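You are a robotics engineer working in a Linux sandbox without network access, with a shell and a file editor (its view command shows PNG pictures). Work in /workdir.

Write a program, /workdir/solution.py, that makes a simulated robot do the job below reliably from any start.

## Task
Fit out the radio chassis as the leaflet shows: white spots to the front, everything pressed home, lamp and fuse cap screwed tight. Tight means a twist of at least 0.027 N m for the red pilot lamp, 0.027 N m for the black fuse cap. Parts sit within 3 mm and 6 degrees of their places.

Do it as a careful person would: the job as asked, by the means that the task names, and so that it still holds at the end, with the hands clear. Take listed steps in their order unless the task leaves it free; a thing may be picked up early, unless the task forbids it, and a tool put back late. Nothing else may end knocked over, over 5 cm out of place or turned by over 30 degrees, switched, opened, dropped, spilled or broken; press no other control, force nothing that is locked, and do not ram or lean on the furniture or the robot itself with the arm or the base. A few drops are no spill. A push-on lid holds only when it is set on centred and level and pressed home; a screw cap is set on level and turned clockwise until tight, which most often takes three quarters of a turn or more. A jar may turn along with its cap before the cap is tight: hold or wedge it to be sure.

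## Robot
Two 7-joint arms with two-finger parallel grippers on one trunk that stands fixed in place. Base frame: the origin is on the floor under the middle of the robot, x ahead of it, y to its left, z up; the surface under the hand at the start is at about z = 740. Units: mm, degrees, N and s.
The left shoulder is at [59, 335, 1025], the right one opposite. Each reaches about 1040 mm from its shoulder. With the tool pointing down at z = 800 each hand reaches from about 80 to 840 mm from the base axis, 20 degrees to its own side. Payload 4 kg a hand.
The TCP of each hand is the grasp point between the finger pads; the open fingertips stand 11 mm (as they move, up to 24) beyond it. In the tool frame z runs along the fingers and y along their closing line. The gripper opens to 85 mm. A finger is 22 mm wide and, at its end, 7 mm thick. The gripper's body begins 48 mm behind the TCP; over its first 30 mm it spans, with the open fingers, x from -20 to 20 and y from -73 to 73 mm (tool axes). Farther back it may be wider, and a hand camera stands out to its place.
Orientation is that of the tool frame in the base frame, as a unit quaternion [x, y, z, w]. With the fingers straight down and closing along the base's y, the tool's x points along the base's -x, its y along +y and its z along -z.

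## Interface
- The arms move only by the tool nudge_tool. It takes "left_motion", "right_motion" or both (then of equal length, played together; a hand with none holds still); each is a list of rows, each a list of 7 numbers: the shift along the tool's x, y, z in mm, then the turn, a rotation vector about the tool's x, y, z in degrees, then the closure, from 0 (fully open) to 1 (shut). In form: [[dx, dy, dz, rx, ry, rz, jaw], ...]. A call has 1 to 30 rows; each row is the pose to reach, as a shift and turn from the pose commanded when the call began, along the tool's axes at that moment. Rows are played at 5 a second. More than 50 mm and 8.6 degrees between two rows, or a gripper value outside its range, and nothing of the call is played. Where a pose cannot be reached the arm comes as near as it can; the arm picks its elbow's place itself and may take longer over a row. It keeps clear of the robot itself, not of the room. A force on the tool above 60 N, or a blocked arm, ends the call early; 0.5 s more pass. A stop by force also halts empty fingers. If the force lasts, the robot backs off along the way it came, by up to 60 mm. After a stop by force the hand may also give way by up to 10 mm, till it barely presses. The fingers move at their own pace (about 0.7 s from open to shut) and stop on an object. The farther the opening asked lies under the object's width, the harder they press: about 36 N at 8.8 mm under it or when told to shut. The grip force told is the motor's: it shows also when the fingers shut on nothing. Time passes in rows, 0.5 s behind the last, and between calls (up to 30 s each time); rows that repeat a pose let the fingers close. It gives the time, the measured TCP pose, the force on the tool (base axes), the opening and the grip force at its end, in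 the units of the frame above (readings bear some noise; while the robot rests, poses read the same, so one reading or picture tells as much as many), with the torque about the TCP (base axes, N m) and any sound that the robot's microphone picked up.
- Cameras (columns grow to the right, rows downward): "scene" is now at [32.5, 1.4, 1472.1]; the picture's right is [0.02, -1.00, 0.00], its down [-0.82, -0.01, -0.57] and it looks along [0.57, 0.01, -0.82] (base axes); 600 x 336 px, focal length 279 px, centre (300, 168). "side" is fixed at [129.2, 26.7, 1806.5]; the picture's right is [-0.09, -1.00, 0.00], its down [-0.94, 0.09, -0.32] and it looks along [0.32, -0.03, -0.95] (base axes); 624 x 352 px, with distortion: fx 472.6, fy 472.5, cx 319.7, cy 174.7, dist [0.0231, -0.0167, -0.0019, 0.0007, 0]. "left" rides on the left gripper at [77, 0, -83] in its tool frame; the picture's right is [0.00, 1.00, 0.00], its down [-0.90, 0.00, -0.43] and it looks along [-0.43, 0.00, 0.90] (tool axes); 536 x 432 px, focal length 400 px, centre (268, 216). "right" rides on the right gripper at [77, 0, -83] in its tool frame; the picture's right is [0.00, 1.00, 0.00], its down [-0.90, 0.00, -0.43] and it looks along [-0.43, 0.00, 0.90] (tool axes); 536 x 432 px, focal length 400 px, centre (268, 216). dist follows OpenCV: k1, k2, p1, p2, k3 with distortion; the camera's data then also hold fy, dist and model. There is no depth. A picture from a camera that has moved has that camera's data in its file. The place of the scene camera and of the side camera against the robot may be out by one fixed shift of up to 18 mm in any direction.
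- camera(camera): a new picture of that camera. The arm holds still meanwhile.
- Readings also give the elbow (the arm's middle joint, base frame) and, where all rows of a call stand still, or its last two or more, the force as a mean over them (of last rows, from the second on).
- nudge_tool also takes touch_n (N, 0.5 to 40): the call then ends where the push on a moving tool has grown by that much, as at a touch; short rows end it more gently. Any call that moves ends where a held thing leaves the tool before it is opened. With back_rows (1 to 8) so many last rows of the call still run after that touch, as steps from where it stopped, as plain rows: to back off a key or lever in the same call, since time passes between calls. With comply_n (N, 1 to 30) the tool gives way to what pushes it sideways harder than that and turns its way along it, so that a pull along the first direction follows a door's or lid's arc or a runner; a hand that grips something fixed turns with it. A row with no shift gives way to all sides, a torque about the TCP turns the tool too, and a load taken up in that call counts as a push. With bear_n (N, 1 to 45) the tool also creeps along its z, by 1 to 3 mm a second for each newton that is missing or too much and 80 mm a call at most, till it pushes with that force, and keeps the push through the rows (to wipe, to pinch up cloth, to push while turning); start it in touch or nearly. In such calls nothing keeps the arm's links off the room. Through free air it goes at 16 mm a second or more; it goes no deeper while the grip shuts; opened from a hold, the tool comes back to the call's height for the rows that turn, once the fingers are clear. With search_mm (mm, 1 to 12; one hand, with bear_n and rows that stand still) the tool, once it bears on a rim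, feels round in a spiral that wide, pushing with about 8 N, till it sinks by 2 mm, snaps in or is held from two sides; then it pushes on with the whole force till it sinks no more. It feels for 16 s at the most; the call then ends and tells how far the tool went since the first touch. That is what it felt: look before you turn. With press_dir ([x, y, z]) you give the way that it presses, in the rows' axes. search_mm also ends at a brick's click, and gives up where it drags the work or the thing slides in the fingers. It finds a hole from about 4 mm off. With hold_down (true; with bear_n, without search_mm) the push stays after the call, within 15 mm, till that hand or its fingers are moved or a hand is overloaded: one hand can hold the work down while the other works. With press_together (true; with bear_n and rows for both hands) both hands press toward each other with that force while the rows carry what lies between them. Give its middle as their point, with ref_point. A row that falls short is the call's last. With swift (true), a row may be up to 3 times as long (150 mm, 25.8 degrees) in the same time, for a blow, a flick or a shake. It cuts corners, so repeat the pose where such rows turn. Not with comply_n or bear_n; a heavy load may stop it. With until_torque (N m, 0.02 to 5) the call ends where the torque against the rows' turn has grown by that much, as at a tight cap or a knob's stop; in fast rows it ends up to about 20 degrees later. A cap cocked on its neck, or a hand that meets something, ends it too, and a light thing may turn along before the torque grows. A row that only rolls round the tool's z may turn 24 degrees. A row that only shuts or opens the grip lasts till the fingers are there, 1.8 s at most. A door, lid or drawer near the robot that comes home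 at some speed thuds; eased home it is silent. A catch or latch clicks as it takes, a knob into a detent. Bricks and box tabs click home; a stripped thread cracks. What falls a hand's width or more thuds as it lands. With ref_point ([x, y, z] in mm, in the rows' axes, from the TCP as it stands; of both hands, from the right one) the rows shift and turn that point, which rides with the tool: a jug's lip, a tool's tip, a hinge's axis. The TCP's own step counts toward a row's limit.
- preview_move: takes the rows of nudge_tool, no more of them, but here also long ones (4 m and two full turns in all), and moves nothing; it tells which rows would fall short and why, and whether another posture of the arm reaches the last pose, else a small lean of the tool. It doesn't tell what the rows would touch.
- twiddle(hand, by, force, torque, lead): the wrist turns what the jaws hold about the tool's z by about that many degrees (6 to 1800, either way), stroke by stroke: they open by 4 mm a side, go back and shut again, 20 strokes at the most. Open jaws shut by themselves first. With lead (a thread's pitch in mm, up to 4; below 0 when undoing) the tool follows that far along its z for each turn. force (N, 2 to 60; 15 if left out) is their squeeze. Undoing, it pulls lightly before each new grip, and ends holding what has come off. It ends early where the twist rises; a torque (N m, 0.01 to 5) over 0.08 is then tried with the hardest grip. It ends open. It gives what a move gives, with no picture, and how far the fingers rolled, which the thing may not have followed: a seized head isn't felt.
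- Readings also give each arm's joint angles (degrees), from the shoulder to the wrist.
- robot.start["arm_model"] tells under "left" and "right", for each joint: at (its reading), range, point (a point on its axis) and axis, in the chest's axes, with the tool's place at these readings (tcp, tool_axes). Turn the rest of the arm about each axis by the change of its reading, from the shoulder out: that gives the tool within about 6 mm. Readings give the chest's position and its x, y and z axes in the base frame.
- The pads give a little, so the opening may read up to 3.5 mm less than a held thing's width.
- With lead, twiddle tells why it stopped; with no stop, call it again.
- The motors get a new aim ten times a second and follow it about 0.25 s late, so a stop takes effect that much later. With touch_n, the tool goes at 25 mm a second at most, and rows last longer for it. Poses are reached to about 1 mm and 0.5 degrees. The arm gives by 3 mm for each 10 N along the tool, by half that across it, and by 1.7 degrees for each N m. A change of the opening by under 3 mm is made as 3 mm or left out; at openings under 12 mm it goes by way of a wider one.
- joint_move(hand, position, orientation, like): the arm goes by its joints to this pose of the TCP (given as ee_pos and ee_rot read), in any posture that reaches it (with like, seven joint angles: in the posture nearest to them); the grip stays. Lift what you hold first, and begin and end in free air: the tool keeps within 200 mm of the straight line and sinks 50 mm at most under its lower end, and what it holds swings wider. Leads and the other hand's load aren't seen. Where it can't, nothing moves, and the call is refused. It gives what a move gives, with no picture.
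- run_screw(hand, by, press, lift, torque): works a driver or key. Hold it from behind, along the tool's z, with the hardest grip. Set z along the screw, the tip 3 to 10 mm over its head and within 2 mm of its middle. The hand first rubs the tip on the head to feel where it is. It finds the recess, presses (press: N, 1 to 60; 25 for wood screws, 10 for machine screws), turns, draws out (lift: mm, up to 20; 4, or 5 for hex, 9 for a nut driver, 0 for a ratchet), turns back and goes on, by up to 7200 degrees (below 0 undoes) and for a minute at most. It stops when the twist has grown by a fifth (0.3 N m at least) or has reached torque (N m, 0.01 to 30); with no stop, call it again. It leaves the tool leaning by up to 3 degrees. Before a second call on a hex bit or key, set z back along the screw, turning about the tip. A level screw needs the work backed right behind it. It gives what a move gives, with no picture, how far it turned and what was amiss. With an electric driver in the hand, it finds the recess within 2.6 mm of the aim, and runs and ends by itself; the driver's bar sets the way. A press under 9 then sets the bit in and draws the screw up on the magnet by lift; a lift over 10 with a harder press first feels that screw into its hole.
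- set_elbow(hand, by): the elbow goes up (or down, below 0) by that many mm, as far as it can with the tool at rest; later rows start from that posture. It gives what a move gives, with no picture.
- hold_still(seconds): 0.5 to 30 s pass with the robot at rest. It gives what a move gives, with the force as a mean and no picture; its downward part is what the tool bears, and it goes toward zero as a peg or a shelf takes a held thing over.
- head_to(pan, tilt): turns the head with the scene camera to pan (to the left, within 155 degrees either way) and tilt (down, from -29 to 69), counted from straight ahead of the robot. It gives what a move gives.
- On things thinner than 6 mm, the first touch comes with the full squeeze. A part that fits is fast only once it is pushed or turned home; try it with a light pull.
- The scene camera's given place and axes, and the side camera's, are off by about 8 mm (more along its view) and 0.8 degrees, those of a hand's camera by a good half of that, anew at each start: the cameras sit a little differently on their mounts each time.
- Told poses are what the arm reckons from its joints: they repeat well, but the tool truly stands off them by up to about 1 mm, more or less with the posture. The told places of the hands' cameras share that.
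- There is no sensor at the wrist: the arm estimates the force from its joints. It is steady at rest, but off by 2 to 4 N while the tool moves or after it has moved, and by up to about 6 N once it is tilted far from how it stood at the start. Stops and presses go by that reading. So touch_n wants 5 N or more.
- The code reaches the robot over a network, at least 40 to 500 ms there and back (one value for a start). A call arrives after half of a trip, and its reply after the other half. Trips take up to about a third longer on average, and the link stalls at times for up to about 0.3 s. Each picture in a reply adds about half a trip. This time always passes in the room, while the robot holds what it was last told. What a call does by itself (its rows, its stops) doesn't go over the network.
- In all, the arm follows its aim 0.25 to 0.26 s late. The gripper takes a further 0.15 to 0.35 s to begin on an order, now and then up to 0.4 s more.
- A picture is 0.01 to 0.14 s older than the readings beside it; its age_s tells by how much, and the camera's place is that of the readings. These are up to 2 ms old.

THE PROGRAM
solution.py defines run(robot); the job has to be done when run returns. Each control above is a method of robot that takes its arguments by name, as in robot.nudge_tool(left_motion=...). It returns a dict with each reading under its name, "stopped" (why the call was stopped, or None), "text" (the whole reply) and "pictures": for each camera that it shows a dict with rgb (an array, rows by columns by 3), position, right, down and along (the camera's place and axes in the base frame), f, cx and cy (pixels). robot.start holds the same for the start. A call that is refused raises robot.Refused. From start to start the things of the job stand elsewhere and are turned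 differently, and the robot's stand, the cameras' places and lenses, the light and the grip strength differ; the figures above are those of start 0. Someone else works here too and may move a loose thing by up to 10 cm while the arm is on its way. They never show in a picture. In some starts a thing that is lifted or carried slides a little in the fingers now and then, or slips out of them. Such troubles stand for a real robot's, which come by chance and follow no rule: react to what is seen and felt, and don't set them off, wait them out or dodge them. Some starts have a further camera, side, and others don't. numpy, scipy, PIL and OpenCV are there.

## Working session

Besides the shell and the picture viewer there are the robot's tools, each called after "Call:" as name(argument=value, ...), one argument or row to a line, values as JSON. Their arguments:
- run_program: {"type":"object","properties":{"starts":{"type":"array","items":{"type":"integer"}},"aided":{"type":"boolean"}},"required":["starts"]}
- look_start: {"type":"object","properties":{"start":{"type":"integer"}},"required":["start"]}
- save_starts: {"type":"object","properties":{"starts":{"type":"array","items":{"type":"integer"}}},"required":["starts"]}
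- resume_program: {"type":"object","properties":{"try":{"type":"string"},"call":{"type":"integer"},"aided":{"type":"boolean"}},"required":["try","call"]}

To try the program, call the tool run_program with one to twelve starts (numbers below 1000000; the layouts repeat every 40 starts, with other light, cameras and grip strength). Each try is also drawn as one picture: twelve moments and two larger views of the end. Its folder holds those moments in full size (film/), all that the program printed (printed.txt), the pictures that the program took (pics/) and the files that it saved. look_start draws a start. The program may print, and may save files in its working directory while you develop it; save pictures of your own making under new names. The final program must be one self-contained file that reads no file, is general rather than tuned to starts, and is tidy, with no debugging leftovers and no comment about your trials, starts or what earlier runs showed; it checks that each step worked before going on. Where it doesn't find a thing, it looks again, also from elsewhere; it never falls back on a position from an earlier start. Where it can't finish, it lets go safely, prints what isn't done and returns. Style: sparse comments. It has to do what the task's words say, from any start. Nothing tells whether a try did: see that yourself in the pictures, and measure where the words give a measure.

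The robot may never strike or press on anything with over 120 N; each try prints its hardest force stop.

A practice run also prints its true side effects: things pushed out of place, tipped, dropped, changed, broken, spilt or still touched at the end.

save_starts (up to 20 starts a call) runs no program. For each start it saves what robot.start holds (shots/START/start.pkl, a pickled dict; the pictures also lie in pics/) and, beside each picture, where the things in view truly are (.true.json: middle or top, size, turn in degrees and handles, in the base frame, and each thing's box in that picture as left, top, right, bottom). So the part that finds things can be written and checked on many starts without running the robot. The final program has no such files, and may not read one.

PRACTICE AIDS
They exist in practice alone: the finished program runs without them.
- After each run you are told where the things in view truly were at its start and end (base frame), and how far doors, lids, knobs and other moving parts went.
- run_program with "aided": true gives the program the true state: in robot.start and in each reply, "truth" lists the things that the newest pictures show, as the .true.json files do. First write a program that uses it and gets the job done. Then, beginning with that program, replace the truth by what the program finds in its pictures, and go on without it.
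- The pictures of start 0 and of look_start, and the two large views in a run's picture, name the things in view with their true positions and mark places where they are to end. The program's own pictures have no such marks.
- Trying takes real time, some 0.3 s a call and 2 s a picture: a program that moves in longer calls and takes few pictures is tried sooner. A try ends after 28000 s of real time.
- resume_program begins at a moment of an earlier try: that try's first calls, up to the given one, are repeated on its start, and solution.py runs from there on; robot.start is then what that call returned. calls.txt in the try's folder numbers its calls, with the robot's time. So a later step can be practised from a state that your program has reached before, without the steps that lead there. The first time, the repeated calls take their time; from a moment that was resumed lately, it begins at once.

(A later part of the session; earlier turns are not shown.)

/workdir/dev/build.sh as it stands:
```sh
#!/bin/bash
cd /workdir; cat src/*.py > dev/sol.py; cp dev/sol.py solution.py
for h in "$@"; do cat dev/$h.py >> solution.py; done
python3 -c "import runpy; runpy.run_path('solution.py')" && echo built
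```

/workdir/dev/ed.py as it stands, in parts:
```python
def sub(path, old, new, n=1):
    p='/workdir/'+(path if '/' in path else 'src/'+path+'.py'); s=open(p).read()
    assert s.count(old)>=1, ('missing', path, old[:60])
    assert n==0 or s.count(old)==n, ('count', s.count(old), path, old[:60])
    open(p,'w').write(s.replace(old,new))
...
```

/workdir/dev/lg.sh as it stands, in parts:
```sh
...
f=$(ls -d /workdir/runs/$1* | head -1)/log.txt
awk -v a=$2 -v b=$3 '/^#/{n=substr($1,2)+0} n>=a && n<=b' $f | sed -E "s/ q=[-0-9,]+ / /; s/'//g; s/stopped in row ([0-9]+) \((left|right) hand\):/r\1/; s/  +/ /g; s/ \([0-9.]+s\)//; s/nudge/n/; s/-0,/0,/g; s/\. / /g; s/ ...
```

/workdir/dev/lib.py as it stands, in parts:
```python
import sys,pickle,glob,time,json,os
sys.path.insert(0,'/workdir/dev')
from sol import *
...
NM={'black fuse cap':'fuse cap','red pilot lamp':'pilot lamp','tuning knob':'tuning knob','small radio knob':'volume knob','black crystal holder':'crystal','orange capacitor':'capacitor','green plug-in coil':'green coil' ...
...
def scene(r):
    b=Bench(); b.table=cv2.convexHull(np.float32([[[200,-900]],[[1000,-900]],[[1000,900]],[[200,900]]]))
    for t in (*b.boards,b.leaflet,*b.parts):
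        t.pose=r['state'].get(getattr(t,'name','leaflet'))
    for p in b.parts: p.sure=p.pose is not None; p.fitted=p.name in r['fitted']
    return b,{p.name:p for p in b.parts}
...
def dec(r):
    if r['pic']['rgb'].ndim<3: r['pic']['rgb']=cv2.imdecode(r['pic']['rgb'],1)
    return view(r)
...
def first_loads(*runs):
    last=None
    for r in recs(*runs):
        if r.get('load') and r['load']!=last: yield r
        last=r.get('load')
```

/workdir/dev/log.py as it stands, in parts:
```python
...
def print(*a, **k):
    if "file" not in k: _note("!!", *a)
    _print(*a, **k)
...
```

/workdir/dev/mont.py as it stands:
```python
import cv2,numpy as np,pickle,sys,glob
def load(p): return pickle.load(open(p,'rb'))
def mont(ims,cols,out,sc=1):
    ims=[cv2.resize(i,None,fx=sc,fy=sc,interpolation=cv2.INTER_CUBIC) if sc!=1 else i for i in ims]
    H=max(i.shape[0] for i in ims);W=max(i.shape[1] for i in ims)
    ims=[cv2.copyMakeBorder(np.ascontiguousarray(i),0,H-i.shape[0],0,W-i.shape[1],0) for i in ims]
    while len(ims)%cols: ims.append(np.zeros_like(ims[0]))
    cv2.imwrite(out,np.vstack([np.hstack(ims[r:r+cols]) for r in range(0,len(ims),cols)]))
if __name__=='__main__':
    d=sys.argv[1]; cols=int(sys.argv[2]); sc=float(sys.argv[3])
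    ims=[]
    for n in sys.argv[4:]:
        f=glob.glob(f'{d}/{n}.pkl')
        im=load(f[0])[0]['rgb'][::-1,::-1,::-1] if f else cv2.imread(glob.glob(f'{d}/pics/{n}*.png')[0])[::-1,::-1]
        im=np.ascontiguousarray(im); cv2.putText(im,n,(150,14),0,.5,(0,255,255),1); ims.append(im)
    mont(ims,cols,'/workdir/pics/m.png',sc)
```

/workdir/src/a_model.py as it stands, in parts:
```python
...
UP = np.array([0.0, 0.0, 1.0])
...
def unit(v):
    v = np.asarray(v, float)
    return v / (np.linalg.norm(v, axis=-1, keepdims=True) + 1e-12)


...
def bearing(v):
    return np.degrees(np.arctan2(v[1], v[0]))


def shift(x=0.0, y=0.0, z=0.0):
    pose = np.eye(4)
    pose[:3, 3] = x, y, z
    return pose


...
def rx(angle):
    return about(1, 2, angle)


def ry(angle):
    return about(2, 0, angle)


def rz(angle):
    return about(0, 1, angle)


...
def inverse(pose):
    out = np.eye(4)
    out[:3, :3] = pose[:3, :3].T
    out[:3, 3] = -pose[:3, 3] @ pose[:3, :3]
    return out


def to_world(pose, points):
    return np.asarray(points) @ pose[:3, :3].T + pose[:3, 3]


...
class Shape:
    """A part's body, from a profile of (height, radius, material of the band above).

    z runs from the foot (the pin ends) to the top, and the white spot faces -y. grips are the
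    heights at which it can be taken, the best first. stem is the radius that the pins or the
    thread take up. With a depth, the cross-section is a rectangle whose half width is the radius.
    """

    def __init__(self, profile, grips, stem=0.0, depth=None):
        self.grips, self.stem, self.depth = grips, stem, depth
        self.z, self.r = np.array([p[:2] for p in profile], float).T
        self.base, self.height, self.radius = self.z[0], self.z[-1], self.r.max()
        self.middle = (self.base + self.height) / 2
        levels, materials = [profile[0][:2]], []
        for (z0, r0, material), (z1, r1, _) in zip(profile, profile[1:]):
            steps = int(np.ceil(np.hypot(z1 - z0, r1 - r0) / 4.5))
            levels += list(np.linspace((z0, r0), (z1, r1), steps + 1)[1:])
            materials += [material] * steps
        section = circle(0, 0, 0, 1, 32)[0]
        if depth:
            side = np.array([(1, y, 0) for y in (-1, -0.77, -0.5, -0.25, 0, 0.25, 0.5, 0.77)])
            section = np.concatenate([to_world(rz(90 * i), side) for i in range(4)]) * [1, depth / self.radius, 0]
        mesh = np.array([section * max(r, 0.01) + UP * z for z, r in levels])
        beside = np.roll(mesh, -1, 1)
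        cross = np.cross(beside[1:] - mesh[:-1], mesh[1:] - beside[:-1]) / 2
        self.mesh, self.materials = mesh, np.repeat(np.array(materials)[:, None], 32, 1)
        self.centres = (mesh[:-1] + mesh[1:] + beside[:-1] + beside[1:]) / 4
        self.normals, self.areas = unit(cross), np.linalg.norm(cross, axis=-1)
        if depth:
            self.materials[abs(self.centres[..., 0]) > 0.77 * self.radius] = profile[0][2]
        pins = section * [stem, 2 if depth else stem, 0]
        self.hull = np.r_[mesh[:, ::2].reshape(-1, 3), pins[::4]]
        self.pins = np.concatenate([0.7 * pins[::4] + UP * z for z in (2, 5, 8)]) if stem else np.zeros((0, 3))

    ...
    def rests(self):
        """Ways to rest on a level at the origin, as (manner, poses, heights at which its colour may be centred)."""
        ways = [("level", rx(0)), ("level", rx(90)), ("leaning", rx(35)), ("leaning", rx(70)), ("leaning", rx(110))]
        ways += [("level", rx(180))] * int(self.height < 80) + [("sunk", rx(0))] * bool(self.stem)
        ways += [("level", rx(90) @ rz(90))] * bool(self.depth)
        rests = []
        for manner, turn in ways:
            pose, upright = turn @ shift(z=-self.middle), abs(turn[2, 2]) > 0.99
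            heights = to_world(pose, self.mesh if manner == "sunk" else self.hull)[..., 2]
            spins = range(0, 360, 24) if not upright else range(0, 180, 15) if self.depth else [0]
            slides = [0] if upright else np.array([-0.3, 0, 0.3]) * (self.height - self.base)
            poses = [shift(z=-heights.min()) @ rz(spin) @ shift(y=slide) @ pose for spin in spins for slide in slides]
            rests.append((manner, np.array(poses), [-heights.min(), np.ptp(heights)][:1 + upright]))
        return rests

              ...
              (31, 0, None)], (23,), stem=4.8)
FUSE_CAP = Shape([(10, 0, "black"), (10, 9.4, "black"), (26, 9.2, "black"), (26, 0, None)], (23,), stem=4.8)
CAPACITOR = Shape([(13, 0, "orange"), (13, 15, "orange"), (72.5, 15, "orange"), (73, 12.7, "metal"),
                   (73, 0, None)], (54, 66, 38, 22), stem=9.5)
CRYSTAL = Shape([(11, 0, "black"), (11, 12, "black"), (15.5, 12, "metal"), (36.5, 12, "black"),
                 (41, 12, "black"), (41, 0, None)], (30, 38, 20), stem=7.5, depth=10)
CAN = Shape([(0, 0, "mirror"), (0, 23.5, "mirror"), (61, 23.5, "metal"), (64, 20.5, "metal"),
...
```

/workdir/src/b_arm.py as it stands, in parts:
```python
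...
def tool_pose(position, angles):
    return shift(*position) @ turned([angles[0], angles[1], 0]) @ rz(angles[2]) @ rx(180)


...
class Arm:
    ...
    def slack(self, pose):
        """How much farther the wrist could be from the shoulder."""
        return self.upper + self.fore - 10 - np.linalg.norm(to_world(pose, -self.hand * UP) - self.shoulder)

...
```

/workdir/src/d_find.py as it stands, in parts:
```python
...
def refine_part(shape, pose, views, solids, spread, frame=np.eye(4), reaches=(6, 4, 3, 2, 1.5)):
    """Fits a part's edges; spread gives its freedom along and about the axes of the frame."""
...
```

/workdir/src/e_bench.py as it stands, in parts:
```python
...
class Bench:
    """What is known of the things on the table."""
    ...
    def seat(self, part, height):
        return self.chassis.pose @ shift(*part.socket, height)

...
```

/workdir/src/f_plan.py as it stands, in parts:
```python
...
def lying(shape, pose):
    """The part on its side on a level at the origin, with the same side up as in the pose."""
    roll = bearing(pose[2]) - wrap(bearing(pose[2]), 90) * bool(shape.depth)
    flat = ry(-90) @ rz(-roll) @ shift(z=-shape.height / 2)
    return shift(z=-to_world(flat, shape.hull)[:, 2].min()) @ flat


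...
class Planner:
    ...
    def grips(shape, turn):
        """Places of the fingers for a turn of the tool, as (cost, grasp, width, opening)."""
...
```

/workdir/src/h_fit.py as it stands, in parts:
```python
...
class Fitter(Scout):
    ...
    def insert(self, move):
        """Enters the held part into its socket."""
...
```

```bash
cd /workdir && grep -n -m1 "plan pilot lamp" runs/014_start123/log.txt; awk '/plan pilot lamp/{f=1} /plan tuning knob/{exit} f' runs/014_start123/log.txt | sed -E "s/ q=[-0-9,]+ / /; s/'//g; s/  +/ /g" | cut -c1-210
```

```text
71:    plan pilot lamp FIT right cost=7 w=16/28 tips=[-0.  0. 13.] from [ 551. -292.  786.][  -0.    0. -140.] to [493. -62. 833.][  0.   0. -96.] (0.1s)
 plan pilot lamp FIT right cost=7 w=16/28 tips=[-0. 0. 13.] from [ 551. -292. 786.][ -0. 0. -140.] to [493. -62. 833.][ 0. 0. -96.] (0.1s)
#50 t=98 r nudge10 p=550.3,-291.5,835.4 a=0,0,-140 w=28.1 F=0,-1,2 
#51 PIC22 right
 recognise pilot lamp n=1 merit=0.69 at=[ 552. -291. 749.] lean=0 err=[0.9 0.1 0.5] tilt=0/0 yaw=-5/-73.0 (0.1s)
#52 t=100 r nudge1 p=551.2,-290.6,836.2 a=0,-0,-140 w=28.1 F=0,-1,2 
#53 t=102 r nudge2 {touch_n: 9} p=550.9,-290.9,785.8 a=0,0,-140 w=28.1 F=0,-1,1 
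#54 t=104 r nudge1 p=551.0,-290.9,786.2 a=0,0,-140 w=16.0 F=-0,-1,1 
#55 t=105 r nudge3 p=551.1,-291.2,821.0 a=-0,0,-140 w=16.0 F=0,0,0 
#56 t=107 r nudge7 p=492.3,-62.6,859.9 a=-0,0,-96 w=16.0 F=-2,0,1 
#57 PIC23 right
 load pilot lamp foot moved [ 0. 0.1 -0.1] turned [0. 0.1 0. ] err=[ 0.2 1.1 -0.7] tilt=0/0 yaw=39/-29.0
 board chassis [-0. -0.1] -0.05 support=0.65 n=142
#58 t=108 r nudge1 p=492.2,-62.8,860.2 a=-0,0,-96 w=16.0 F=-1,0,0 
#59 t=110 r nudge1 {touch_n: 9} p=492.3,-62.7,845.7 a=-0,0,-96 w=16.0 F=0,-1,4 
#60 t=110 r nudge1 p=493.3,-62.8,846.4 a=-0,0,-96 w=16.0 F=-0,-2,2 
#61 t=114 r nudge13 {touch_n: 13} p=493.2,-62.6,836.7 a=-0,0,-96 w=15.7 F=1,1,1 stopped in row 13 (right hand): TOUCH 
#62 t=180 r twidd0 {by: 1200, force: 15, torque: 0.06, lead: 1.5} p=493.1,-62.7,833.4 a=1,0,-48 w=24.5 F=1,-0,0 the twist at the wrist rose to the torque asked for [701.0]
#63 t=192 r twidd0 {by: 1200, force: 15, torque: 0.06, lead: 1.5} p=492.8,-62.3,833.5 a=1,0,-53 w=24.5 F=-1,1,1 the twist at the wrist rose to the torque asked for [1.0]
#64 t=194 r nudge1 p=492.8,-62.3,833.5 a=1,0,-53 w=28.4 F=-1,1,1 
#65 t=195 r nudge3 p=492.7,-62.7,883.2 a=1,0,-53 w=28.4 F=1,-1,0 
 plan fuse cap FIT right cost=5 w=19/31 tips=[-0. -0. 13.] from [ 575. -368. 786.][ -0. -0. -56.] to [ 561. -135. 833.][ -0. 0. -36.] (0.1s)
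#66 t=198 r nudge10 p=574.7,-368.3,835.5 a=-0,0,-56 w=31.7 F=2,-0,2 
#67 PIC24 right
 recognise fuse cap n=1 merit=0.55 at=[ 575. -368. 749.] lean=0 err=[ 0.7 -0.5 -0.1] tilt=0/0 yaw=4/-73.0 (0.1s)
#68 t=199 r nudge1 p=576.1,-369.1,836.1 a=-0,0,-56 w=31.7 F=1,3,1 
#69 t=202 r nudge2 {touch_n: 9} p=574.9,-369.2,785.4 a=-0,0,-56 w=31.7 F=1,1,3 
#70 t=203 r nudge1 p=574.9,-369.2,785.7 a=-0,0,-56 w=18.7 F=1,1,3 
#71 t=205 r nudge3 p=575.3,-368.5,820.5 a=-0,0,-56 w=18.7 F=0,-0,1 
#72 t=207 r nudge7 p=561.7,-135.0,859.2 a=-0,0,-36 w=18.7 F=-1,0,1 
#73 PIC25 right
 load fuse cap foot moved [-3. -0. 5.3] turned [ 0.1 3.9 -0. ] err=[-2.2 1.6 -4.9] tilt=4/0 yaw=24/-53.0
 board chassis [0.9 0.2] -0.11 support=0.76 n=66
#74 t=208 r nudge2 p=566.3,-139.6,864.1 a=2,4,-36 w=18.7 F=-1,1,1 
#75 PIC26 right
 load fuse cap foot moved [ 0.1 0.3 -0. ] turned [-0. -0.2 -0. ] err=[-2.3 1.9 -4.5] tilt=0/4 yaw=24/-53.0
 board chassis [ 0.4 -0. ] -0.04 support=0.65 n=71
#76 t=209 r nudge1 p=566.2,-139.8,864.2 a=2,4,-36 w=18.7 F=-1,0,1 
#77 t=211 r nudge1 {touch_n: 9} p=566.5,-139.9,850.7 a=2,4,-36 w=18.7 F=1,-0,2 
#78 t=211 r nudge1 p=566.5,-139.0,850.9 a=2,4,-36 w=18.7 F=1,0,2 
#79 t=215 r nudge13 {touch_n: 13} p=566.8,-138.9,842.8 a=2,3,-36 w=18.7 F=0,-1,2 stopped in row 12 (right hand): TOUCH 
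#80 t=216 r nudge1 p=566.9,-138.8,842.8 a=2,3,-36 w=30.4 F=0,-0,2 
#81 t=221 r nudge20 p=562.2,-130.1,842.3 a=-4,2,64 w=30.4 F=-1,0,2 
#82 t=222 r nudge1 p=562.2,-129.9,842.6 a=-4,2,64 w=14.4 F=-1,0,2 
#83 t=223 r nudge20 {until_torque: 0.12} p=563.2,-130.1,842.5 a=-3,2,54 w=14.4 F=-1,1,2 stopped in row 3 (right hand): the torque grew by the amount asked; the commanded pose is now the measured one 
#84 t=225 r nudge1 p=563.2,-130.1,842.6 a=-3,2,54 w=30.4 F=-1,1,2 
#85 t=229 r nudge20 p=553.9,-134.9,842.1 a=-2,-4,154 w=30.4 F=-0,-0,1 
#86 t=231 r nudge1 p=554.6,-135.0,842.5 a=-2,-4,154 w=14.4 F=2,0,2 
#87 t=232 r nudge20 {until_torque: 0.12} p=555.3,-132.7,842.4 a=-3,-3,140 w=14.4 F=0,0,1 stopped in row 4 (right hand): the torque grew by the amount asked; the commanded pose is now the measured one 
#88 t=234 r nudge1 p=555.2,-132.7,842.2 a=-3,-3,140 w=30.4 F=-0,0,1 
#89 t=235 r nudge3 p=554.7,-133.2,892.6 a=-3,-3,140 w=30.4 F=0,-1,1 
```

```bash
cd /workdir && cat dev/t_load.py; cat dev/t_load0.py; cat dev/mock.py | head -150
```

```text
from lib import *
rng=np.random.default_rng(1)
for r in first_loads('014'):
    v=dec(r); b,P=scene(r); p=P[r['load']]; true=r['pose']@inverse(r['grasp']); m=b.matcher(p,[v],held=True); out=f"{r['id'][4:]} {p.name[:9]:9}"
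    for sl in ((0,0,0),(0,5,0),(3,0,0),(0,0,7)):
        pad=r['pose']@shift(z=12); prior=pad@shift(sl[0],0,-sl[1])@ry(sl[2])@inverse(pad)@true
        slid = np.array([shift(z=-drop) @ prior for drop in range(0, 31, 3)])
        slid = m.improve(slid[m.rate(slid, "held").argmax()], "held", r['pose'])[0]
        out+=' |'
        for start,spread,re in((prior,(.25,.25,.25,.2,.25,.5),(3,2,1.5)),(prior,(2,.4,3,.5,4,1),(12,8,6,4,3,2,1.5)),(slid,(3,.5,4,1,5,1),(6,4,3,2,1.5))):
            pose,s=refine_part(p.shape,start,[v],[],spread,r['pose'],re); e=(pose-true)[:3,3]@r['pose'][:3,:3]
            out+=f" {m.rate(pose[None],'held')[0]*100:3.0f}/{s*100:2.0f}({e[0]:2.0f},{e[2]:2.0f})"
    print(out)
from lib import *
P={p.name:p for p in Bench().parts}
for d in sorted(sum([glob.glob(f'/workdir/runs/{a}*') for a in sys.argv[1:]],[])):
    for f in sorted(glob.glob(d+'/p[0-9]*.pkl')):
        r=pickle.load(open(f,'rb'))
        if not r.get('load') or not r['truth']: continue
        p=P[r['load']]; pose=r['pose']@inverse(r['grasp']); c=to_world(pose,UP*p.shape.height/2)
        tt=[x for x in r['truth'] if x['name'] in NM and P[NM[x['name']]].shape is p.shape]
        if not tt: continue
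        x=min(tt,key=lambda x:np.linalg.norm(c-x['centre']))
        print(d[-3:],f[-7:-4],f"{p.name[:12]:12}",((x['centre']-c)@r['pose'][:3,:3]).round(1),f"tilt {lean(pose):.0f}/{x['tilt']} dyaw {wrap(x.get('yaw',0)-bearing(pose[:3,0])):.0f}")
print(x)
"""Kinematic stand-in for the robot: a smoke test only.  usage: mock.py LAYOUT [slip] [move]"""
import sys,os,pickle,glob,runpy,shutil,numpy as np,cv2
os.chdir('/workdir'); S=runpy.run_path('solution.py'); G=runpy.run_path('dev/sol.py'); globals().update({k:v for k,v in G.items() if not k.startswith('__')})
n=int(sys.argv[1]); f=[f for f in sorted(glob.glob('runs/*/bench.pkl')) if int(f.split('start')[1].split('/')[0])%40==n][-1]
W=Bench(); d=pickle.load(open(f,'rb')); rng=np.random.default_rng(n)
for t,p in zip((*W.boards,W.leaflet,*W.parts),d['poses']): t.pose=p
def rgb(m):
    a=np.mean(MATERIALS[{'mirror':'metal','glass':'grey'}.get(m,m)][:2],0)-[0,0,.55*(m=='glass')]; g=a[2]-(a[0]+a[1])/3
    return np.exp([g+a[0],g,g+a[1]])-6
class Robot:
    class Refused(Exception): pass
    def __init__(s):
        s.start=pickle.load(open(f'shots/{n}/start.pkl','rb')); s.A={h:Arm(s,h) for h in('left','right')}; s.P={h:a.pose for h,a in s.A.items()}
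        s.w=dict(left=85.,right=85.); s.r=dict(s.start); s.held=None; s.t=0; s.turn={}
    def reply(s,stopped=None,**k):
        for h,P in s.P.items():
            q=s.A[h].posture(P); s.r[h+'_ee_pos']=P[:3,3].tolist(); s.r[h+'_ee_rot']=Rotation.from_matrix(P[:3,:3]).as_quat().tolist(); s.r[h+'_grip_width']=s.w[h]
            if q is not None: s.r[h+'_joint angles']=q.tolist()
        s.t+=.8; return dict(s.r,stopped=stopped,clock=s.t,**k)
    def head_to(s,**k): return s.reply()
    def hold_still(s,**k): return s.reply()
    def carry(s,h,P):
        s.P[h]=P
        if s.held and s.held[0]==h: s.held[1].pose=P@s.held[2]
    def joint_move(s,hand,position,orientation,like):
        P=shift(*position); P[:3,:3]=Rotation.from_quat(orientation).as_matrix(); s.carry(hand,P); return s.reply()
    def twiddle(s,hand,**k):
        r=2
        if s.held: p=s.held[1]; p.pose=W.seat(p,p.home); r=700
        s.held=None; s.w[hand]=28; return s.reply('twist at the wrist rose to the torque asked for',**{'fingers rolled':r})
    def nudge_tool(s,left_motion=None,right_motion=None,**o):
        h='left' if left_motion else 'right'; rows=np.array(left_motion or right_motion); P0=s.P[h]; heard={}; assert len(rows)<=30
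        for r in rows:
            P=P0@shift(*r[:3])@turned(r[3:6]); D=inverse(s.P[h])@P; s.t+=.2
            assert np.linalg.norm(D[:3,3])<50 and (np.trace(D[:3,:3])>1+2*np.cos(np.radians(8.6)) or D[2,2]>.99999) and 0<=r[6]<=1,'row too long'
            s.carry(h,P); w=85*(1-r[6])
            if s.held and s.held[0]==h:
                p=s.held[1]
                if w>s.w[h]+1: s.held=None; s.w[h]=w; continue
                if 'slip' in sys.argv and len(rows)>8 and rng.random()<.01:
                    c=W.free_places(p,p.centre)[0]; p.pose=shift(*c)@rz(rng.random()*360)@lying(p.shape,p.pose); s.held=None; s.w[h]=0; print('  MOCK drop',p.name); return s.reply('left the tool')
                e=inverse(W.seat(p,p.entry))@p.pose
                if np.hypot(*e[:2,3])<8 and e[2,3]<0:
                    ok=np.hypot(*e[:2,3])<(3 if 'search_mm' in o else 1.2) and (not p.period or abs(wrap(bearing(e[:,0]),p.period))<5) or e[2,3]<-2
                    deep=0 if not ok else p.entry-p.home if o.get('touch_n',99)>30 else 5
                    if e[2,3]<-deep:
                        s.carry(h,shift(z=-deep-e[2,3])@P); return s.reply('touch',**({'heard':'snap'} if deep>5 else {}))
            else:
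                for p in W.parts:
                    b=to_local(P,to_world(p.pose,p.shape.hull)); b=b[(abs(b[:,0])<11)&(b[:,2]<tip_length(30))&(b[:,2]>-15)&(abs(b[:,1])<max(7,s.w[h]/2))]
                    if len(b)>3 and s.w[h]>12 and w<np.ptp(b[:,1]): w=np.ptp(b[:,1]); s.held=h,p,inverse(P)@p.pose
                    if len(b) and s.w[h]<5 and W.in_socket(p):
                        if 'touch_n' in o and o['touch_n']<30: return s.reply('touch')
                        p.pose=W.seat(p,p.home); heard={'heard':'snap'}
                s.w[h]=w
                if not heard and W.hand_room(P,w,[p for p in W.parts if np.linalg.norm(p.centre-P[:3,3])<65 and (w<5 or s.held)])<-2: print('  MOCK hand collides',P[:3,3].round())
            if 'until_torque' in o:
                s.turn[h]=s.turn.get(h,0)+5
                if s.turn[h]>700: return s.reply('the torque grew')
        return s.reply(**heard)
    def camera(s,camera):
        if camera=='scene': pic=dict(s.start['pictures']['scene'])
        else:
            P=s.P[camera]; pic=dict(s.start['pictures'][camera],position=to_world(P,CAMERA),right=P[:3,1],down=P[:3,:3]@unit([-.9,0,-.43]),along=P[:3,:3]@unit([-.43,0,.9]))
            if 'move' in sys.argv and s.t>150 and rng.random()<.06:
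                p=min((p for p in W.parts if not W.in_socket(p)),key=lambda p:np.linalg.norm(p.centre-P[:3,3]),default=None)
                if p and not s.held:
                    c=W.free_places(p,p.centre+rng.normal(size=3)*50)[0]; p.pose=shift(*c)@(np.eye(4) if p.kind=='push' else rz(rng.random()*360)@lying(p.shape,p.pose)); print('  MOCK moved',p.name)
        v=View(pic,np.array([2,-3,4,.2,.3,-.2])); im=np.full((v.size[1]*2,v.size[0]*2,3),(150,110,90),np.uint8)
        def poly(X,c):
            if to_local(v.pose,X)[:,2].min()>15: cv2.fillConvexPoly(im,np.int32((v.project(X)*2+.5)*16),[float(x) for x in c],cv2.LINE_8,4)
        def plate(pose,a,b,c,k=5):
            for x in np.linspace(-a,a,k+1)[:-1]:
                for y in np.linspace(-b,b,k+1)[:-1]: poly(to_world(pose,[(x,y,0),(x+2*a/k,y,0),(x+2*a/k,y+2*b/k,0),(x,y+2*b/k,0)]),c)
        c=W.chassis.pose[:3,3]; plate(shift(c[0]+120,c[1],TABLE),400,650,rgb("baize")*1.4,14)
        plate(W.leaflet.pose@rx(61)@shift(y=152),211,152,rgb('paper'))
        for b in (W.rack,W.tray,W.chassis):
            plate(b.pose,*b.half,b.colour)
            for x,y,r,c in b.discs: poly(to_world(b.pose,circle(x,y,0,r,40)[0]),c)
        for p in sorted(W.parts,key=lambda p:-np.linalg.norm(p.centre-v.eye)):
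            sh=p.shape; M=to_world(p.pose,sh.mesh); e=to_local(p.pose,v.eye); F=((e-sh.centres)*sh.normals).sum(-1)>0; I=np.argwhere(F)
            for q in sh.pins[:8:2]: cv2.line(im,*[tuple(np.int32(v.project(to_world(p.pose,[*q[:2],z]))*2).tolist()) for z in(1,sh.base)],(200,200,200),6)
            for i,j in I[np.argsort(-np.linalg.norm(sh.centres[F]-e,axis=-1))]: poly(np.array([M[i,j],M[i,(j+1)%32],M[i+1,(j+1)%32],M[i+1,j]]),rgb(sh.materials[i,j])*(1+.15*(p.pose[2,:3]@sh.normals[i,j])))
            r=sh.radius_at(22.5)
            if p.period==360 and e[1]<-r-15: poly(to_world(p.pose,[(-2.5,-r,17.5),(2.5,-r,17.5),(2.5,-r,27.5),(-2.5,-r,27.5)]),(230,230,230))
            if 'copper' in sh.materials and e[2]>64: poly(to_world(p.pose,[(-2.5,-5,64),(2.5,-5,64),(2.5,-12,64),(-2.5,-12,64)]),(230,230,230))
        if camera!='scene':
            for cs in Blocks(finger_boxes(s.w[camera])[:6]).corners:
                cv2.fillConvexPoly(im,cv2.convexHull(np.int32(v.project(to_world(P,cs))*2)),(40,40,40))
        pic['rgb']=cv2.resize(im,None,fx=.5,fy=.5,interpolation=cv2.INTER_AREA); return dict(pictures={camera:pic})
W.table=d['table']
for p in W.parts:
    if p.period==360: p.pose=p.pose@rz(rng.random()*360)
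r=Robot(); out=f'/tmp/mock{n}'; shutil.rmtree(out,ignore_errors=True); os.makedirs(out); os.chdir(out)
S['run'](r); print('sim',round(r.t))
```

```bash
cd /workdir && cat > dev/t_reach.py <<'E'
from lib import *
for n in range(40):
    class R: start=pickle.load(open(f'/workdir/shots/{n}/start.pkl','rb'))
    T=json.load(open(glob.glob(f'/workdir/shots/{n}/pics/*scene.true.json')[0])); T=T if isinstance(T,list) else T['things']
    c=[t for t in T if 'chassis' in t['name']][0]; b=Bench(); b.chassis.pose=shift(*c['centre'][:2],794)@rz(c['yaw'])
    out=[]
    for p in b.parts:
        best=99
        for s in('left','right'):
            a=Arm(R,s); g=to_world(b.seat(p,p.home),UP*p.shape.grips[0]); ax=unit(np.cross(UP,a.shoulder-g))
            for t in range(0,45):
                P=tool_pose(g,(*ax[:2]*t,0))@shift(z=-10)
                if a.slack(P)>0: best=min(best,t); break
        out.append(best)
    if max(out): print(n,np.round(c['centre'][:2]),c['yaw'],out)
E
python3 dev/t_reach.py
```

```text
6 [635. -14.] -101.0 [0, 0, 0, 0, 0, 0, 0, 0, 0, 0, 0, 0, 0, 0, 2, 2, 0]
7 [618.  27.] -76.0 [0, 0, 0, 0, 0, 0, 0, 0, 0, 0, 0, 0, 0, 1, 0, 0, 0]
12 [634. -34.] -103.0 [0, 0, 0, 0, 0, 0, 0, 0, 0, 0, 0, 0, 0, 0, 0, 4, 2]
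14 [665. -23.] -103.0 [0, 0, 0, 0, 0, 0, 0, 0, 0, 0, 0, 0, 0, 0, 5, 7, 6]
16 [594. -31.] -170.0 [0, 0, 0, 0, 0, 0, 0, 0, 0, 3, 4, 0, 0, 0, 0, 0, 2]
22 [654. -38.] 9.0 [0, 15, 0, 0, 0, 7, 9, 0, 0, 0, 0, 0, 0, 0, 0, 0, 0]
24 [631. -80.] -95.0 [0, 0, 0, 0, 0, 0, 0, 0, 0, 0, 0, 0, 0, 0, 0, 2, 1]
30 [678. -17.] -85.0 [0, 0, 0, 0, 0, 0, 0, 0, 0, 0, 0, 0, 0, 6, 9, 5, 0]
35 [621. -27.] -102.0 [0, 0, 0, 0, 0, 0, 0, 0, 0, 0, 0, 0, 0, 0, 0, 1, 0]
```

```bash
cd /workdir && cat > dev/tmp.py <<'E'
from lib import *
import collections
C=collections.defaultdict(list)
for n in range(40):
    T=json.load(open(glob.glob(f'/workdir/shots/{n}/pics/*scene.true.json')[0])); T=T if isinstance(T,list) else T['things']
    for t in T:
        if t.get('tilt',0)>3 and t['name'] in NM: C[t['name']].append((t['tilt'],round(t['centre'][2])))
for k,v in C.items(): print(k,sorted(collections.Counter(v).items()))
E
python3 dev/tmp.py; grep -h twidd runs/014*/log.txt | sed -E 's/.* a=([-0-9,]+) .*\[(.*)\]/\1 \2/' | tr '\n' ';'; python3 dev/t_load0.py 014 | awk '{k=$1 $3 $4; if(k!=l) print; l=k}' | cut -c1-80 | head -70
```

```text
yellow plug-in coil [((90, 754), 19)]
blue plug-in coil [((90, 754), 24)]
gold radio valve [((88, 756), 18), ((89, 756), 5)]
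black crystal holder [((90, 750), 19), ((91, 760), 1), ((99, 753), 1), ((106, 755), 1), ((108, 756), 5), ((109, 756), 3)]
red radio valve [((88, 756), 15), ((89, 756), 3)]
orange capacitor [((30, 774), 1), ((90, 755), 15)]
green plug-in coil [((90, 754), 19)]
grey radio valve [((86, 758), 1)]
-0,-1,37 709.0;-0,-0,29 2.0;3,-2,169 970.0;2,-2,-20 2.0;2,-2,-29 2.0;1,-0,-49 717.0;1,-0,-54 2.0;0,-1,24 706.0;0,-1,16 3.0;1,0,-48 701.0;1,0,-53 1.0;120 023 pilot lamp   [-0.2 -0.5  0.2] tilt 0/0 dyaw -87
120 025 fuse cap     [-0.4  0.9 -0.7] tilt 0/0 dyaw -89
120 027 tuning knob  [0.6 0.3 0. ] tilt 0/1 dyaw -84
120 029 volume knob  [ 0.6  1.5 -0.5] tilt 0/0 dyaw -88
120 031 tone knob    [-0.2  0.3 -0.4] tilt 0/0 dyaw -75
120 034 capacitor    [ 0.6 -1.   0.3] tilt 0/1 dyaw 1
120 044 crystal      [-0.5  0.5  0.1] tilt 0/0 dyaw -0
120 050 blue coil    [-0.4 -0.2  0.9] tilt 90/90 dyaw -2
120 064 yellow coil  [ 0.8  0.2 -0.3] tilt 90/90 dyaw -2
120 073 green coil   [-1.1  0.3 -0.6] tilt 0/0 dyaw -0
120 075 can over the [ 1.5 -0.8  0.1] tilt 0/1 dyaw -84
120 097 gold valve   [-0.7  0.7  1.8] tilt 0/2 dyaw 41
120 106 red valve    [-0.4 -0.2  0. ] tilt 0/1 dyaw 1
122 023 pilot lamp   [-0.6  0.4 -0.3] tilt 0/0 dyaw -87
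122 025 fuse cap     [ 0.1 -1.1  0.1] tilt 0/0 dyaw -84
122 027 tuning knob  [-0.1 -0.7 -0.2] tilt 0/0 dyaw 109
122 029 volume knob  [ 0.1 -0.8  0.4] tilt 0/0 dyaw -79
122 047 tone knob    [ 0.4 -0.2  0.1] tilt 0/0 dyaw -82
122 051 capacitor    [-0.7  0.2  1.5] tilt 90/90 dyaw 2
122 053 capacitor    [ 0.   0.1 -0.6] tilt 0/0 dyaw -80
122 055 capacitor    [-1.8  0.6  1.3] tilt 0/0 dyaw -80
122 056 capacitor    [ 0.6 -0.8 -0.7] tilt 0/0 dyaw -81
122 063 capacitor    [-1.   0.3  0.3] tilt 0/0 dyaw -80
122 064 capacitor    [-0.  -0.  -0.4] tilt 0/0 dyaw -80
122 065 capacitor    [ 0.6  0.2 -1.1] tilt 0/0 dyaw -80
122 071 capacitor    [-0.2 -0.2 -0.1] tilt 0/0 dyaw -80
122 072 capacitor    [ 0.1 -0.4 -0.6] tilt 0/0 dyaw -80
122 073 capacitor    [-0.5 -0.4 -1.9] tilt 0/0 dyaw -80
122 074 capacitor    [ 0.  -0.3 -0.8] tilt 0/0 dyaw -80
122 076 crystal      [ 0.1 -0.1  0.1] tilt 0/0 dyaw 0
122 086 crystal      [-0.5 -0.6  0.4] tilt 0/0 dyaw 0
122 091 capacitor    [-0.4 -0.3 -0. ] tilt 0/1 dyaw -80
122 092 capacitor    [ 0.6 -0.5 -1.2] tilt 0/0 dyaw -80
122 099 capacitor    [-0.1  0.9  1.3] tilt 0/1 dyaw -79
122 100 capacitor    [-0.6 -0.1 -0.8] tilt 0/1 dyaw -79
122 101 capacitor    [-0.2 -0.5 -0.5] tilt 0/0 dyaw -79
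122 102 capacitor    [-0.3 -0.4 -0.6] tilt 0/1 dyaw -79
122 112 capacitor    [-0.5  0.7  2.3] tilt 0/0 dyaw 0
122 113 capacitor    [ 8.8 -1.1 -9.8] tilt 0/4 dyaw 0
122 119 capacitor    [-0.1  1.   1.1] tilt 0/2 dyaw -5
122 128 capacitor    [ 0.1 -0.1 -0.4] tilt 0/1 dyaw -0
122 134 blue coil    [-0.7  0.1 -0.4] tilt 0/0 dyaw 2
122 137 yellow coil  [-1.3  0.1 -0.7] tilt 0/1 dyaw 0
122 143 green coil   [-0.1 -0.3 -0.3] tilt 0/1 dyaw -1
122 145 can over the [0.2 0.6 0.5] tilt 0/1 dyaw -74
122 187 gold valve   [-0.4 -0.5  1.7] tilt 0/1 dyaw 74
122 198 red valve    [ 1.  -0.2  0.6] tilt 89/88 dyaw 31
123 023 pilot lamp   [ 1.1  0.2 -0.8] tilt 0/0 dyaw -68
123 025 fuse cap     [-1.2  0.   0.4] tilt 0/0 dyaw -77
123 028 tuning knob  [-0.6 -1.   1.5] tilt 0/0 dyaw -68
123 030 volume knob  [ 0.  -0.8  0.1] tilt 0/0 dyaw -65
123 032 tone knob    [ 1.5 -0.4  0.2] tilt 0/1 dyaw -58
123 039 capacitor    [ 0.2  0.7 -0.9] tilt 0/1 dyaw 0
123 041 crystal      [ 1.6 -0.3 -2.3] tilt 90/88 dyaw 1
123 049 crystal      [1.5 0.7 2.5] tilt 0/0 dyaw -0
123 050 crystal      [ 3.3 -0.7 -0.7] tilt 0/11 dyaw 1
123 059 blue coil    [-0.5  0.7  1. ] tilt 0/1 dyaw 7
123 064 yellow coil  [-0.6  0.1  2. ] tilt 0/1 dyaw 6
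123 076 green coil   [ 0.4  0.6 -0.1] tilt 0/0 dyaw 2
123 080 can over the [ 0.  -0.1 -0.5] tilt 0/1 dyaw -64
123 128 gold valve   [ 0.6 -0.6  0. ] tilt 0/1 dyaw 1
123 139 red valve    [0.1 1.  0.2] tilt 0/1 dyaw 4
{'name': 'red radio valve', 'centre': [597.0, 142.0, 860.0], 'size': [33.0, 33.0
```

```bash
cd /workdir && cp -r src bak/src_02 && cat dev/ed.py && python3 - <<'E'
import sys; sys.path.insert(0,'/workdir/dev')
from ed import *
sub('a_model','''        self.middle = (self.base + self.height) / 2
''','''        self.middle = (self.base + self.height) / 2
        self.recline = 90 - bearing([self.z[self.r.argmax()] - self.base, self.radius - self.r[1]])
''')
sub('a_model','''        ways = [("level", rx(0)), ("level", rx(90)), ("leaning", rx(35)), ("leaning", rx(70)), ("leaning", rx(110))]
''','''        ways = [("level", rx(0)), ("level", rx(self.recline))] + [("leaning", rx(tilt)) for tilt in (35, 70, 110)]
''')
sub('a_model','''thread take up. With a depth, the cross-section is a rectangle whose half width is the radius.
''','''thread take up. With a depth, the cross-section is a rectangle whose half width is the radius.
    recline is its lean when it lies on its side.
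''')
sub('a_model','(10, 9.4, "black"), (26, 9.2, "black")','(10, 9, "black"), (26, 8.9, "black")')
sub('a_model','''CRYSTAL = Shape([(11, 0, "black"), (11, 12, "black"), (15.5, 12, "metal"), (36.5, 12, "black"),
                 (41, 12, "black"), (41, 0, None)], (30, 38, 20), stem=7.5, depth=10)''','''CRYSTAL = Shape([(11, 0, "black"), (11, 11.7, "black"), (15.3, 11.7, "mirror"), (35.8, 11.7, "black"),
                 (41, 11.7, "black"), (41, 0, None)], (30, 38, 20), stem=7.5, depth=9.7)''')
sub('f_plan','flat = ry(-90) @','flat = ry(-shape.recline) @')
E
dev/build.sh log; cat > dev/t_load.py <<'E'
from lib import *
rng=np.random.default_rng(1); D=[]
for r in first_loads(*sys.argv[1:]):
    v=dec(r); b,P=scene(r); p=P[r['load']]; true=r['pose']@inverse(r['grasp']); tool=r['pose']
    frame=tool@ry(bearing([-tool[2,2],-tool[2,0]]))
    for sl in ((0,0,0),(0,4,0),(0,10,0),(3,0,0),(0,0,8)):
        pad=tool@shift(z=12); prior=shift(*frame[:3,:3]@[sl[0],0,-sl[1]])@pad@ry(sl[2])@inverse(pad)@true
        F=[]; t=time.time()
        for start,spread,re in [(prior,(.5,.3,.5,.3,.5,.5),(4,3,2,1.5))]+[(shift(*frame[:3,2]*d)@prior,(1,.3,4,.3,3,1),(10,7,5,3,2,1.5)) for d in (0,4,8,13,19,26)]:
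            pose,s=refine_part(p.shape,start,[v],[],spread,frame,re); F.append((s,*((pose-true)[:3,3]@frame[:3,:3]),*((pose-prior)[:3,3]@frame[:3,:3])))
        D.append((r['id'],p.name,sl,np.array(F)))
print(time.time()-t)
pickle.dump(D,open('/tmp/load.pkl','wb'))
E
python3 dev/t_load.py 014; cat > dev/tmp.py <<'E'
from lib import *
D=pickle.load(open('/tmp/load.pkl','rb'))
for k in range(0,len(D),5):
    o=f"{D[k][0][4:]} {D[k][1][:9]:9}"
    for i,n,sl,F in D[k:k+5]:
        j=1+F[1:,0].argmax(); o+=f" |{F[0,0]*100:3.0f}>{F[j,0]*100:2.0f}({F[j,1]:2.0f},{F[j,3]:2.0f})"
    print(o)
E
python3 dev/tmp.py
```

```text
def sub(path, old, new, n=1):
    p='/workdir/'+(path if '/' in path else 'src/'+path+'.py'); s=open(p).read()
    assert s.count(old)>=1, ('missing', path, old[:60])
    assert n==0 or s.count(old)==n, ('count', s.count(old), path, old[:60])
    open(p,'w').write(s.replace(old,new))
def span(path, start, end, new):
    p='/workdir/'+(path if '/' in path else 'src/'+path+'.py'); s=open(p).read()
    i=s.index(start); j=s.index(end,i+1) if end else len(s)
    open(p,'w').write(s[:i]+new+s[j:])
built
0.07565689086914062
120.023 pilot lam | 89>93(-0,-1) | 19>93( 0,-1) | 15>96( 0,-1) | 20>74( 2,-3) | 37>46( 3,-1)
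120.025 fuse cap  | 60>78(-1, 1) | 14>78(-1, 1) |  9>79(-1, 1) | 20>48( 3,-3) | 43>63( 3,-1)
120.027 tuning kn | 48>53(-1,-0) | 18>55(-1,-0) |  9>53(-0,-0) | 23>28( 3,-4) | 10>29( 2,-2)
120.029 volume kn | 49>45(-0,-0) | 18>49( 0,-1) | 20>49(-0,-1) | 11>66( 3,-4) | 45>48( 2,-1)
120.031 tone knob | 45>58(-0,-0) | 11>58(-0,-0) | 11>58( 0,-1) | 11>65( 3,-3) | 40>45( 2,-1)
120.034 capacitor | 29>56( 1, 1) | 26>56( 1, 1) | 20>47( 1, 1) | 40>31( 2,-0) | 21>38( 7, 1)
120.044 crystal   | 37>67( 1, 1) |  9>67( 1, 1) |  9>68(-0,-2) |  8>61( 3,22) | 43>69( 3, 0)
120.050 blue coil | 58>63( 0, 1) | 20>63( 0, 1) | 24>63( 0, 1) | 44>48( 3,-2) | 64>65(-0, 1)
120.053 blue coil | 63>54(-1, 1) | 32>54(-1, 1) | 20>53(-1, 1) | 40>49( 1,-0) | 41>41( 8, 1)
120.056 blue coil | 53>64(-1, 0) | 34>64(-1, 0) | 28>64(-1, 0) | 16>46( 1,-3) | 30>61( 3, 1)
120.064 yellow co | 70>69(-0,-0) | 33>70(-0,-0) | 17>70(-0,-0) | 38>52( 1,-1) | 71>70(-0, 0)
120.067 yellow co | 67>65(-0, 1) | 35>65(-0, 1) | 27>68(-0, 0) | 51>55( 5, 1) | 36>57( 6, 1)
120.070 yellow co | 68>75(-1, 1) | 28>75(-1, 1) | 17>73(-1, 1) | 27>52( 1,-0) | 31>69( 2, 1)
120.073 green coi | 64>63(-1,-0) | 42>63(-1,-0) | 14>62( 1,-0) | 18>46(-1,-2) | 24>66( 2,-0)
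120.075 can over  | 55>78( 1,-1) | 59>78( 1,-1) | 40>76( 0,-0) |  8>52( 1,-2) | 12>73( 1,-1)
120.077 can over  | 75>76( 1,-1) | 40>78( 1,-1) | 41>78( 1,-1) | 12>65( 1,-2) | 28>62( 1,-1)
120.079 can over  | 60>66( 0,-0) | 39>66( 0,-0) | 40>67( 0,-0) |  9>61( 1,-2) | 35>34( 3, 2)
120.082 clear val | 53>53( 0,-0) | 42>53( 0,-0) | 28>53( 0, 0) | 32>52( 2,-1) | 32>32(11,-1)
120.093 grey valv | 55>56(-0, 0) | 22>56(-0, 0) | 13>56(-0, 0) | 43>56( 0,-1) | 22>40( 2,-0)
120.095 grey valv | 47>49(-3, 0) | 37>49(-3, 0) | 18>50(-3, 0) | 25>46(-3,-3) | 29>35(10, 1)
120.097 gold valv | 52>51( 0, 1) | 40>52( 0,-0) | 27>52( 0, 1) | 27>46(-0, 8) | 41>61( 3,-3)
120.103 gold valv | 46>59( 0, 4) | 30>56( 1, 2) | 18>57( 1, 2) | 40>50( 1,-4) | 34>62( 2, 2)
120.106 red valve | 60>60( 0,-0) | 37>60( 0,-0) | 24>61( 0,-0) | 34>59(-2,-3) | 32>49( 2,-1)
120.179 grey valv | 31>39(-3, 0) | 20>39(-3, 0) | 11>39(-3, 0) | 30>36(-3,-2) | 25>26(11, 1)
122.023 pilot lam | 85>96(-1,-1) | 18>96(-1,-1) | 15>96(-0,-1) | 22>62( 2,-4) | 30>67( 3,-2)
122.025 fuse cap  | 40>39( 0,29) | 17>39( 0,-0) | 20>39( 0,-1) | 20>43( 3,-3) | 33>41( 3,-1)
122.027 tuning kn | 71>68(-0, 0) | 36>72( 0,-0) | 13>73( 0,-0) | 25>48( 3,-3) | 24>64( 1,-1)
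122.029 volume kn | 34>41(-1, 1) | 20>41(-1, 1) | 20>41(-0, 0) | 22>30( 3,10) | 31>34( 2,-1)
122.043 volume kn | 69>65( 1,-2) | 75>65( 1,-2) | 22>66( 1,-2) | 27>52( 3,25) | 56>66( 1,-0)
122.045 volume kn | 62>77( 0, 1) | 29>77( 0, 1) | 22>75( 0, 1) | 40>75( 3, 1) | 47>53( 2, 2)
122.047 tone knob | 42>51(-1, 0) | 26>51(-1, 0) | 19>51(-0, 0) | 20>67( 3,-4) | 22>38( 2, 4)
122.051 capacitor | 76>82(-0, 1) | 20>82(-0, 1) | 14>82(-0, 1) | 21>71( 1, 0) | 17>90(-0, 1)
122.053 capacitor | 66>66(-0,-0) | 26>66(-0,-0) | 25>66(-0,-0) | 58>52( 4, 0) | 53>60( 7, 0)
122.055 capacitor | 34>47(-1, 1) | 23>47(-1, 1) | 19>49(-1, 1) | 24>39( 4,-1) | 27>45( 6, 1)
122.063 capacitor | 69>67(-1, 0) | 25>67(-1, 0) | 20>67(-1, 0) | 22>46( 4,-2) | 32>45( 2,-0)
122.071 capacitor | 67>64(-1, 1) | 21>64(-1, 1) | 21>62(-1, 1) | 31>45( 3,-1) | 28>42( 5, 1)
122.076 crystal   | 85>87( 0, 0) | 55>87( 0, 0) | 37>87( 0, 0) | 57>70( 3, 0) | 55>58( 6, 1)
122.086 crystal   | 33>47(-0, 2) | 20>47(-0, 2) | 10>48(-0, 2) | 37>44(-0,-3) | 23>31( 3,27)
122.091 capacitor | 49>56(-1, 0) | 25>56(-1, 0) | 25>57(-1, 0) | 16>44(-0,-2) | 34>34( 5,-0)
122.099 capacitor | 26>36(-1, 2) | 14>36(-1, 2) | 17>32(-1, 3) | 32>29( 3,-0) |  9>37( 6, 2)
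122.112 capacitor | 30>31( 3, 3) | 13>31( 3, 3) | 20>29( 2, 1) | 29>27( 0, 1) | 20>33( 9, 2)
122.119 capacitor | 50>53(-2, 1) | 28>53(-2, 1) | 17>50(-2, 1) | 52>46( 1, 0) | 47>42( 3, 0)
122.128 capacitor | 61>60(-1, 0) | 23>60(-1, 0) | 25>60(-0, 0) | 27>47( 4,-2) | 41>40( 2,-0)
122.134 blue coil | 61>74(-1, 1) | 35>74(-1, 1) | 30>74(-1, 1) | 16>47( 1,-5) | 22>64(-0, 0)
122.137 yellow co | 58>65(-1, 0) | 23>65(-1, 0) | 24>63(-1, 0) | 16>40( 1,25) | 30>42( 2, 0)
122.143 green coi | 47>52(-1,-0) | 30>53( 1, 0) | 14>51( 2, 0) | 16>36(-0,-3) | 30>60( 2, 0)
122.145 can over  | 79>83( 0,-0) | 52>86( 0,-0) | 54>86( 0,-0) | 12>75( 0,-1) | 36>86( 0,-0)
122.147 can over  | 60>86( 1, 0) | 47>88( 1,-0) | 36>91( 1,-0) | 28>88( 1,-0) | 38>90( 1,-0)
122.149 can over  | 62>83( 1,-0) | 26>85( 1,-0) | 31>83( 1,-0) | 39>89( 2,-0) | 36>85( 1,-0)
122.151 clear val | 35>56(-6, 2) | 36>56(-6, 2) | 23>56(-2,-0) | 31>53(-4,-0) | 31>32( 8,-1)
122.157 clear val | 37>53(-5, 2) | 31>53(-5, 2) | 20>53(-5, 2) | 26>55(-3,-0) | 26>27( 8,-0)
122.163 clear val | 42>49(-3, 4) | 34>51( 2,-0) | 30>42( 0, 1) | 34>48(-1,-1) | 26>31( 8, 2)
122.185 grey valv | 43>45( 1, 1) | 29>45( 1, 1) | 20>44( 2,-1) | 37>42(-2,-2) | 38>48( 2, 0)
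122.187 gold valv | 45>58(-0,-3) | 52>63( 0,-4) | 41>64( 0,-5) | 27>47( 0, 1) | 39>63( 2,-2)
122.193 gold valv | 57>67( 1,-0) | 44>67( 1,-0) | 24>64( 1, 0) | 31>50(-1,-3) | 41>47( 8, 1)
122.198 red valve | 49>49(-0,-0) | 31>49(-0,-0) | 19>49(-0,-0) | 33>53( 2,-2) | 35>40( 1,-5)
122.201 red valve | 60>66(-0, 0) | 33>66(-0, 0) | 18>65(-0, 0) | 31>62(-1,-1) | 32>59( 0,-0)
122.207 red valve | 48>50(-1,-2) | 33>51(-1,-2) | 23>52(-1,-2) | 26>50(-1,-4) | 33>47( 1,-1)
123.023 pilot lam | 96>96( 0,-0) | 15>96( 0,-0) |  9>100( 0, 0) | 29>89( 1,-3) | 53>57( 3,-1)
123.025 fuse cap  | 41>76(-1, 1) | 16>76(-1, 1) | 11>76(-1, 1) | 19>61( 3,-2) | 51>59( 3,-1)
123.028 tuning kn | 34>35(-1, 8) | 19>39(-0, 8) | 14>39(-0, 8) | 16>34( 3,-2) | 29>36( 2,-1)
123.030 volume kn | 50>56(-0, 0) | 23>60(-0,-0) | 30>60(-0, 0) | 10>69( 3,-3) | 41>38( 2,-1)
123.032 tone knob | 33>41(-1, 2) | 16>41(-1, 2) | 11>43(-0, 2) | 27>61( 3,-2) | 40>38( 2, 0)
123.039 capacitor | 45>54(-1,-1) | 38>54(-1,-1) | 35>52(-1,-1) | 21>40(-1,-3) | 38>42( 5,-1)
123.041 crystal   | 47>64( 1,-1) | 34>66( 1,-2) | 27>64( 1,-1) | 37>84( 3,-2) | 54>94( 1,-6)
123.049 crystal   | 12>75(-0, 3) | 24>75(-0, 3) | 14>75(-0, 3) | 27>73( 1, 1) | 12>58( 3, 3)
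123.056 crystal   | 67>61(-1, 1) | 51>61(-1, 1) | 19>61(-1, 1) | 16>40(-1,-2) | 34>71( 2, 1)
123.059 blue coil | 84>84( 0, 0) | 48>84( 0, 0) | 39>85( 0, 0) | 30>84( 0, 1) | 55>73( 8,15)
123.061 blue coil | 43>74(-2, 1) | 46>74(-2, 1) | 17>72(-2, 1) | 25>47( 2,16) | 39>48( 5,-0)
123.064 yellow co | 63>85(-0,-1) | 61>85(-0,-1) | 55>85(-0,-1) | 60>97( 4, 4) | 45>96( 9, 3)
123.068 yellow co | 59>75( 2, 1) | 51>75( 2, 1) | 25>73(-1, 1) | 31>46( 1,11) | 44>74( 2, 1)
123.076 green coi | 62>71(-1, 0) | 29>71(-1, 0) | 27>71(-1, 0) | 24>54( 1,-4) | 32>64( 3, 0)
123.080 can over  | 69>76( 1,-1) | 56>76( 1,-1) | 43>76( 1,-1) | 31>51( 1,-2) | 30>74( 1,-1)
123.082 can over  | 20>63( 0, 1) |  9>65( 0, 1) | 12>64( 0, 1) | 22>47( 1, 1) |  9>62( 1, 2)
123.084 can over  | 63>78( 1,-0) | 31>78( 1,-0) | 23>74( 1,-0) | 14>63( 1,-2) | 31>79( 1,-0)
123.090 clear val | 47>54(-3, 0) | 40>58(-3,-0) | 27>57(-3,-0) | 36>53(-2,-1) | 41>40( 8,-1)
123.096 clear val | 53>56( 1, 1) | 38>56( 1, 1) | 45>55( 0, 2) | 48>56( 1,-0) | 39>43( 6,17)
123.102 grey valv | 27>52(-0, 5) | 27>52(-0, 5) | 11>53( 0, 5) | 35>52( 2, 6) | 37>53( 1, 6)
123.105 grey valv | 56>56( 0,-0) | 39>56( 0,-0) | 23>44( 2,-0) | 61>68( 2,-0) | 44>47( 6, 0)
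123.107 grey valv | 47>54(-6, 5) | 41>54(-1,-1) | 22>54(-1,-1) | 39>54(-1,-4) | 39>53( 6, 0)
123.115 grey valv | 54>56( 0,-0) | 43>56( 0,-0) | 27>54(-1,-1) | 38>50(-1,-4) | 38>59( 1,-1)
123.123 grey valv | 53>52(-1, 0) | 39>52(-1, 0) | 23>52(-1, 0) | 30>59(-0,-4) | 43>56( 1,-0)
123.128 gold valv | 64>63( 0, 1) | 28>63( 0, 1) | 23>64( 0, 1) | 47>69(-0,-0) | 35>56( 1, 0)
123.131 gold valv | 54>52( 2, 1) | 40>52( 2, 1) | 28>52( 2, 1) | 58>59( 1,-2) | 38>59( 2, 1)
123.139 red valve | 56>56( 0,-0) | 43>56( 0,-0) | 24>55(-1,-1) | 46>65(-1,-3) | 34>54( 1,-0)
123.144 grey valv | 56>58(-1,-1) | 42>60(-1,-1) | 23>59(-1,-1) | 39>51(-1,-4) | 40>49( 8, 1)
```

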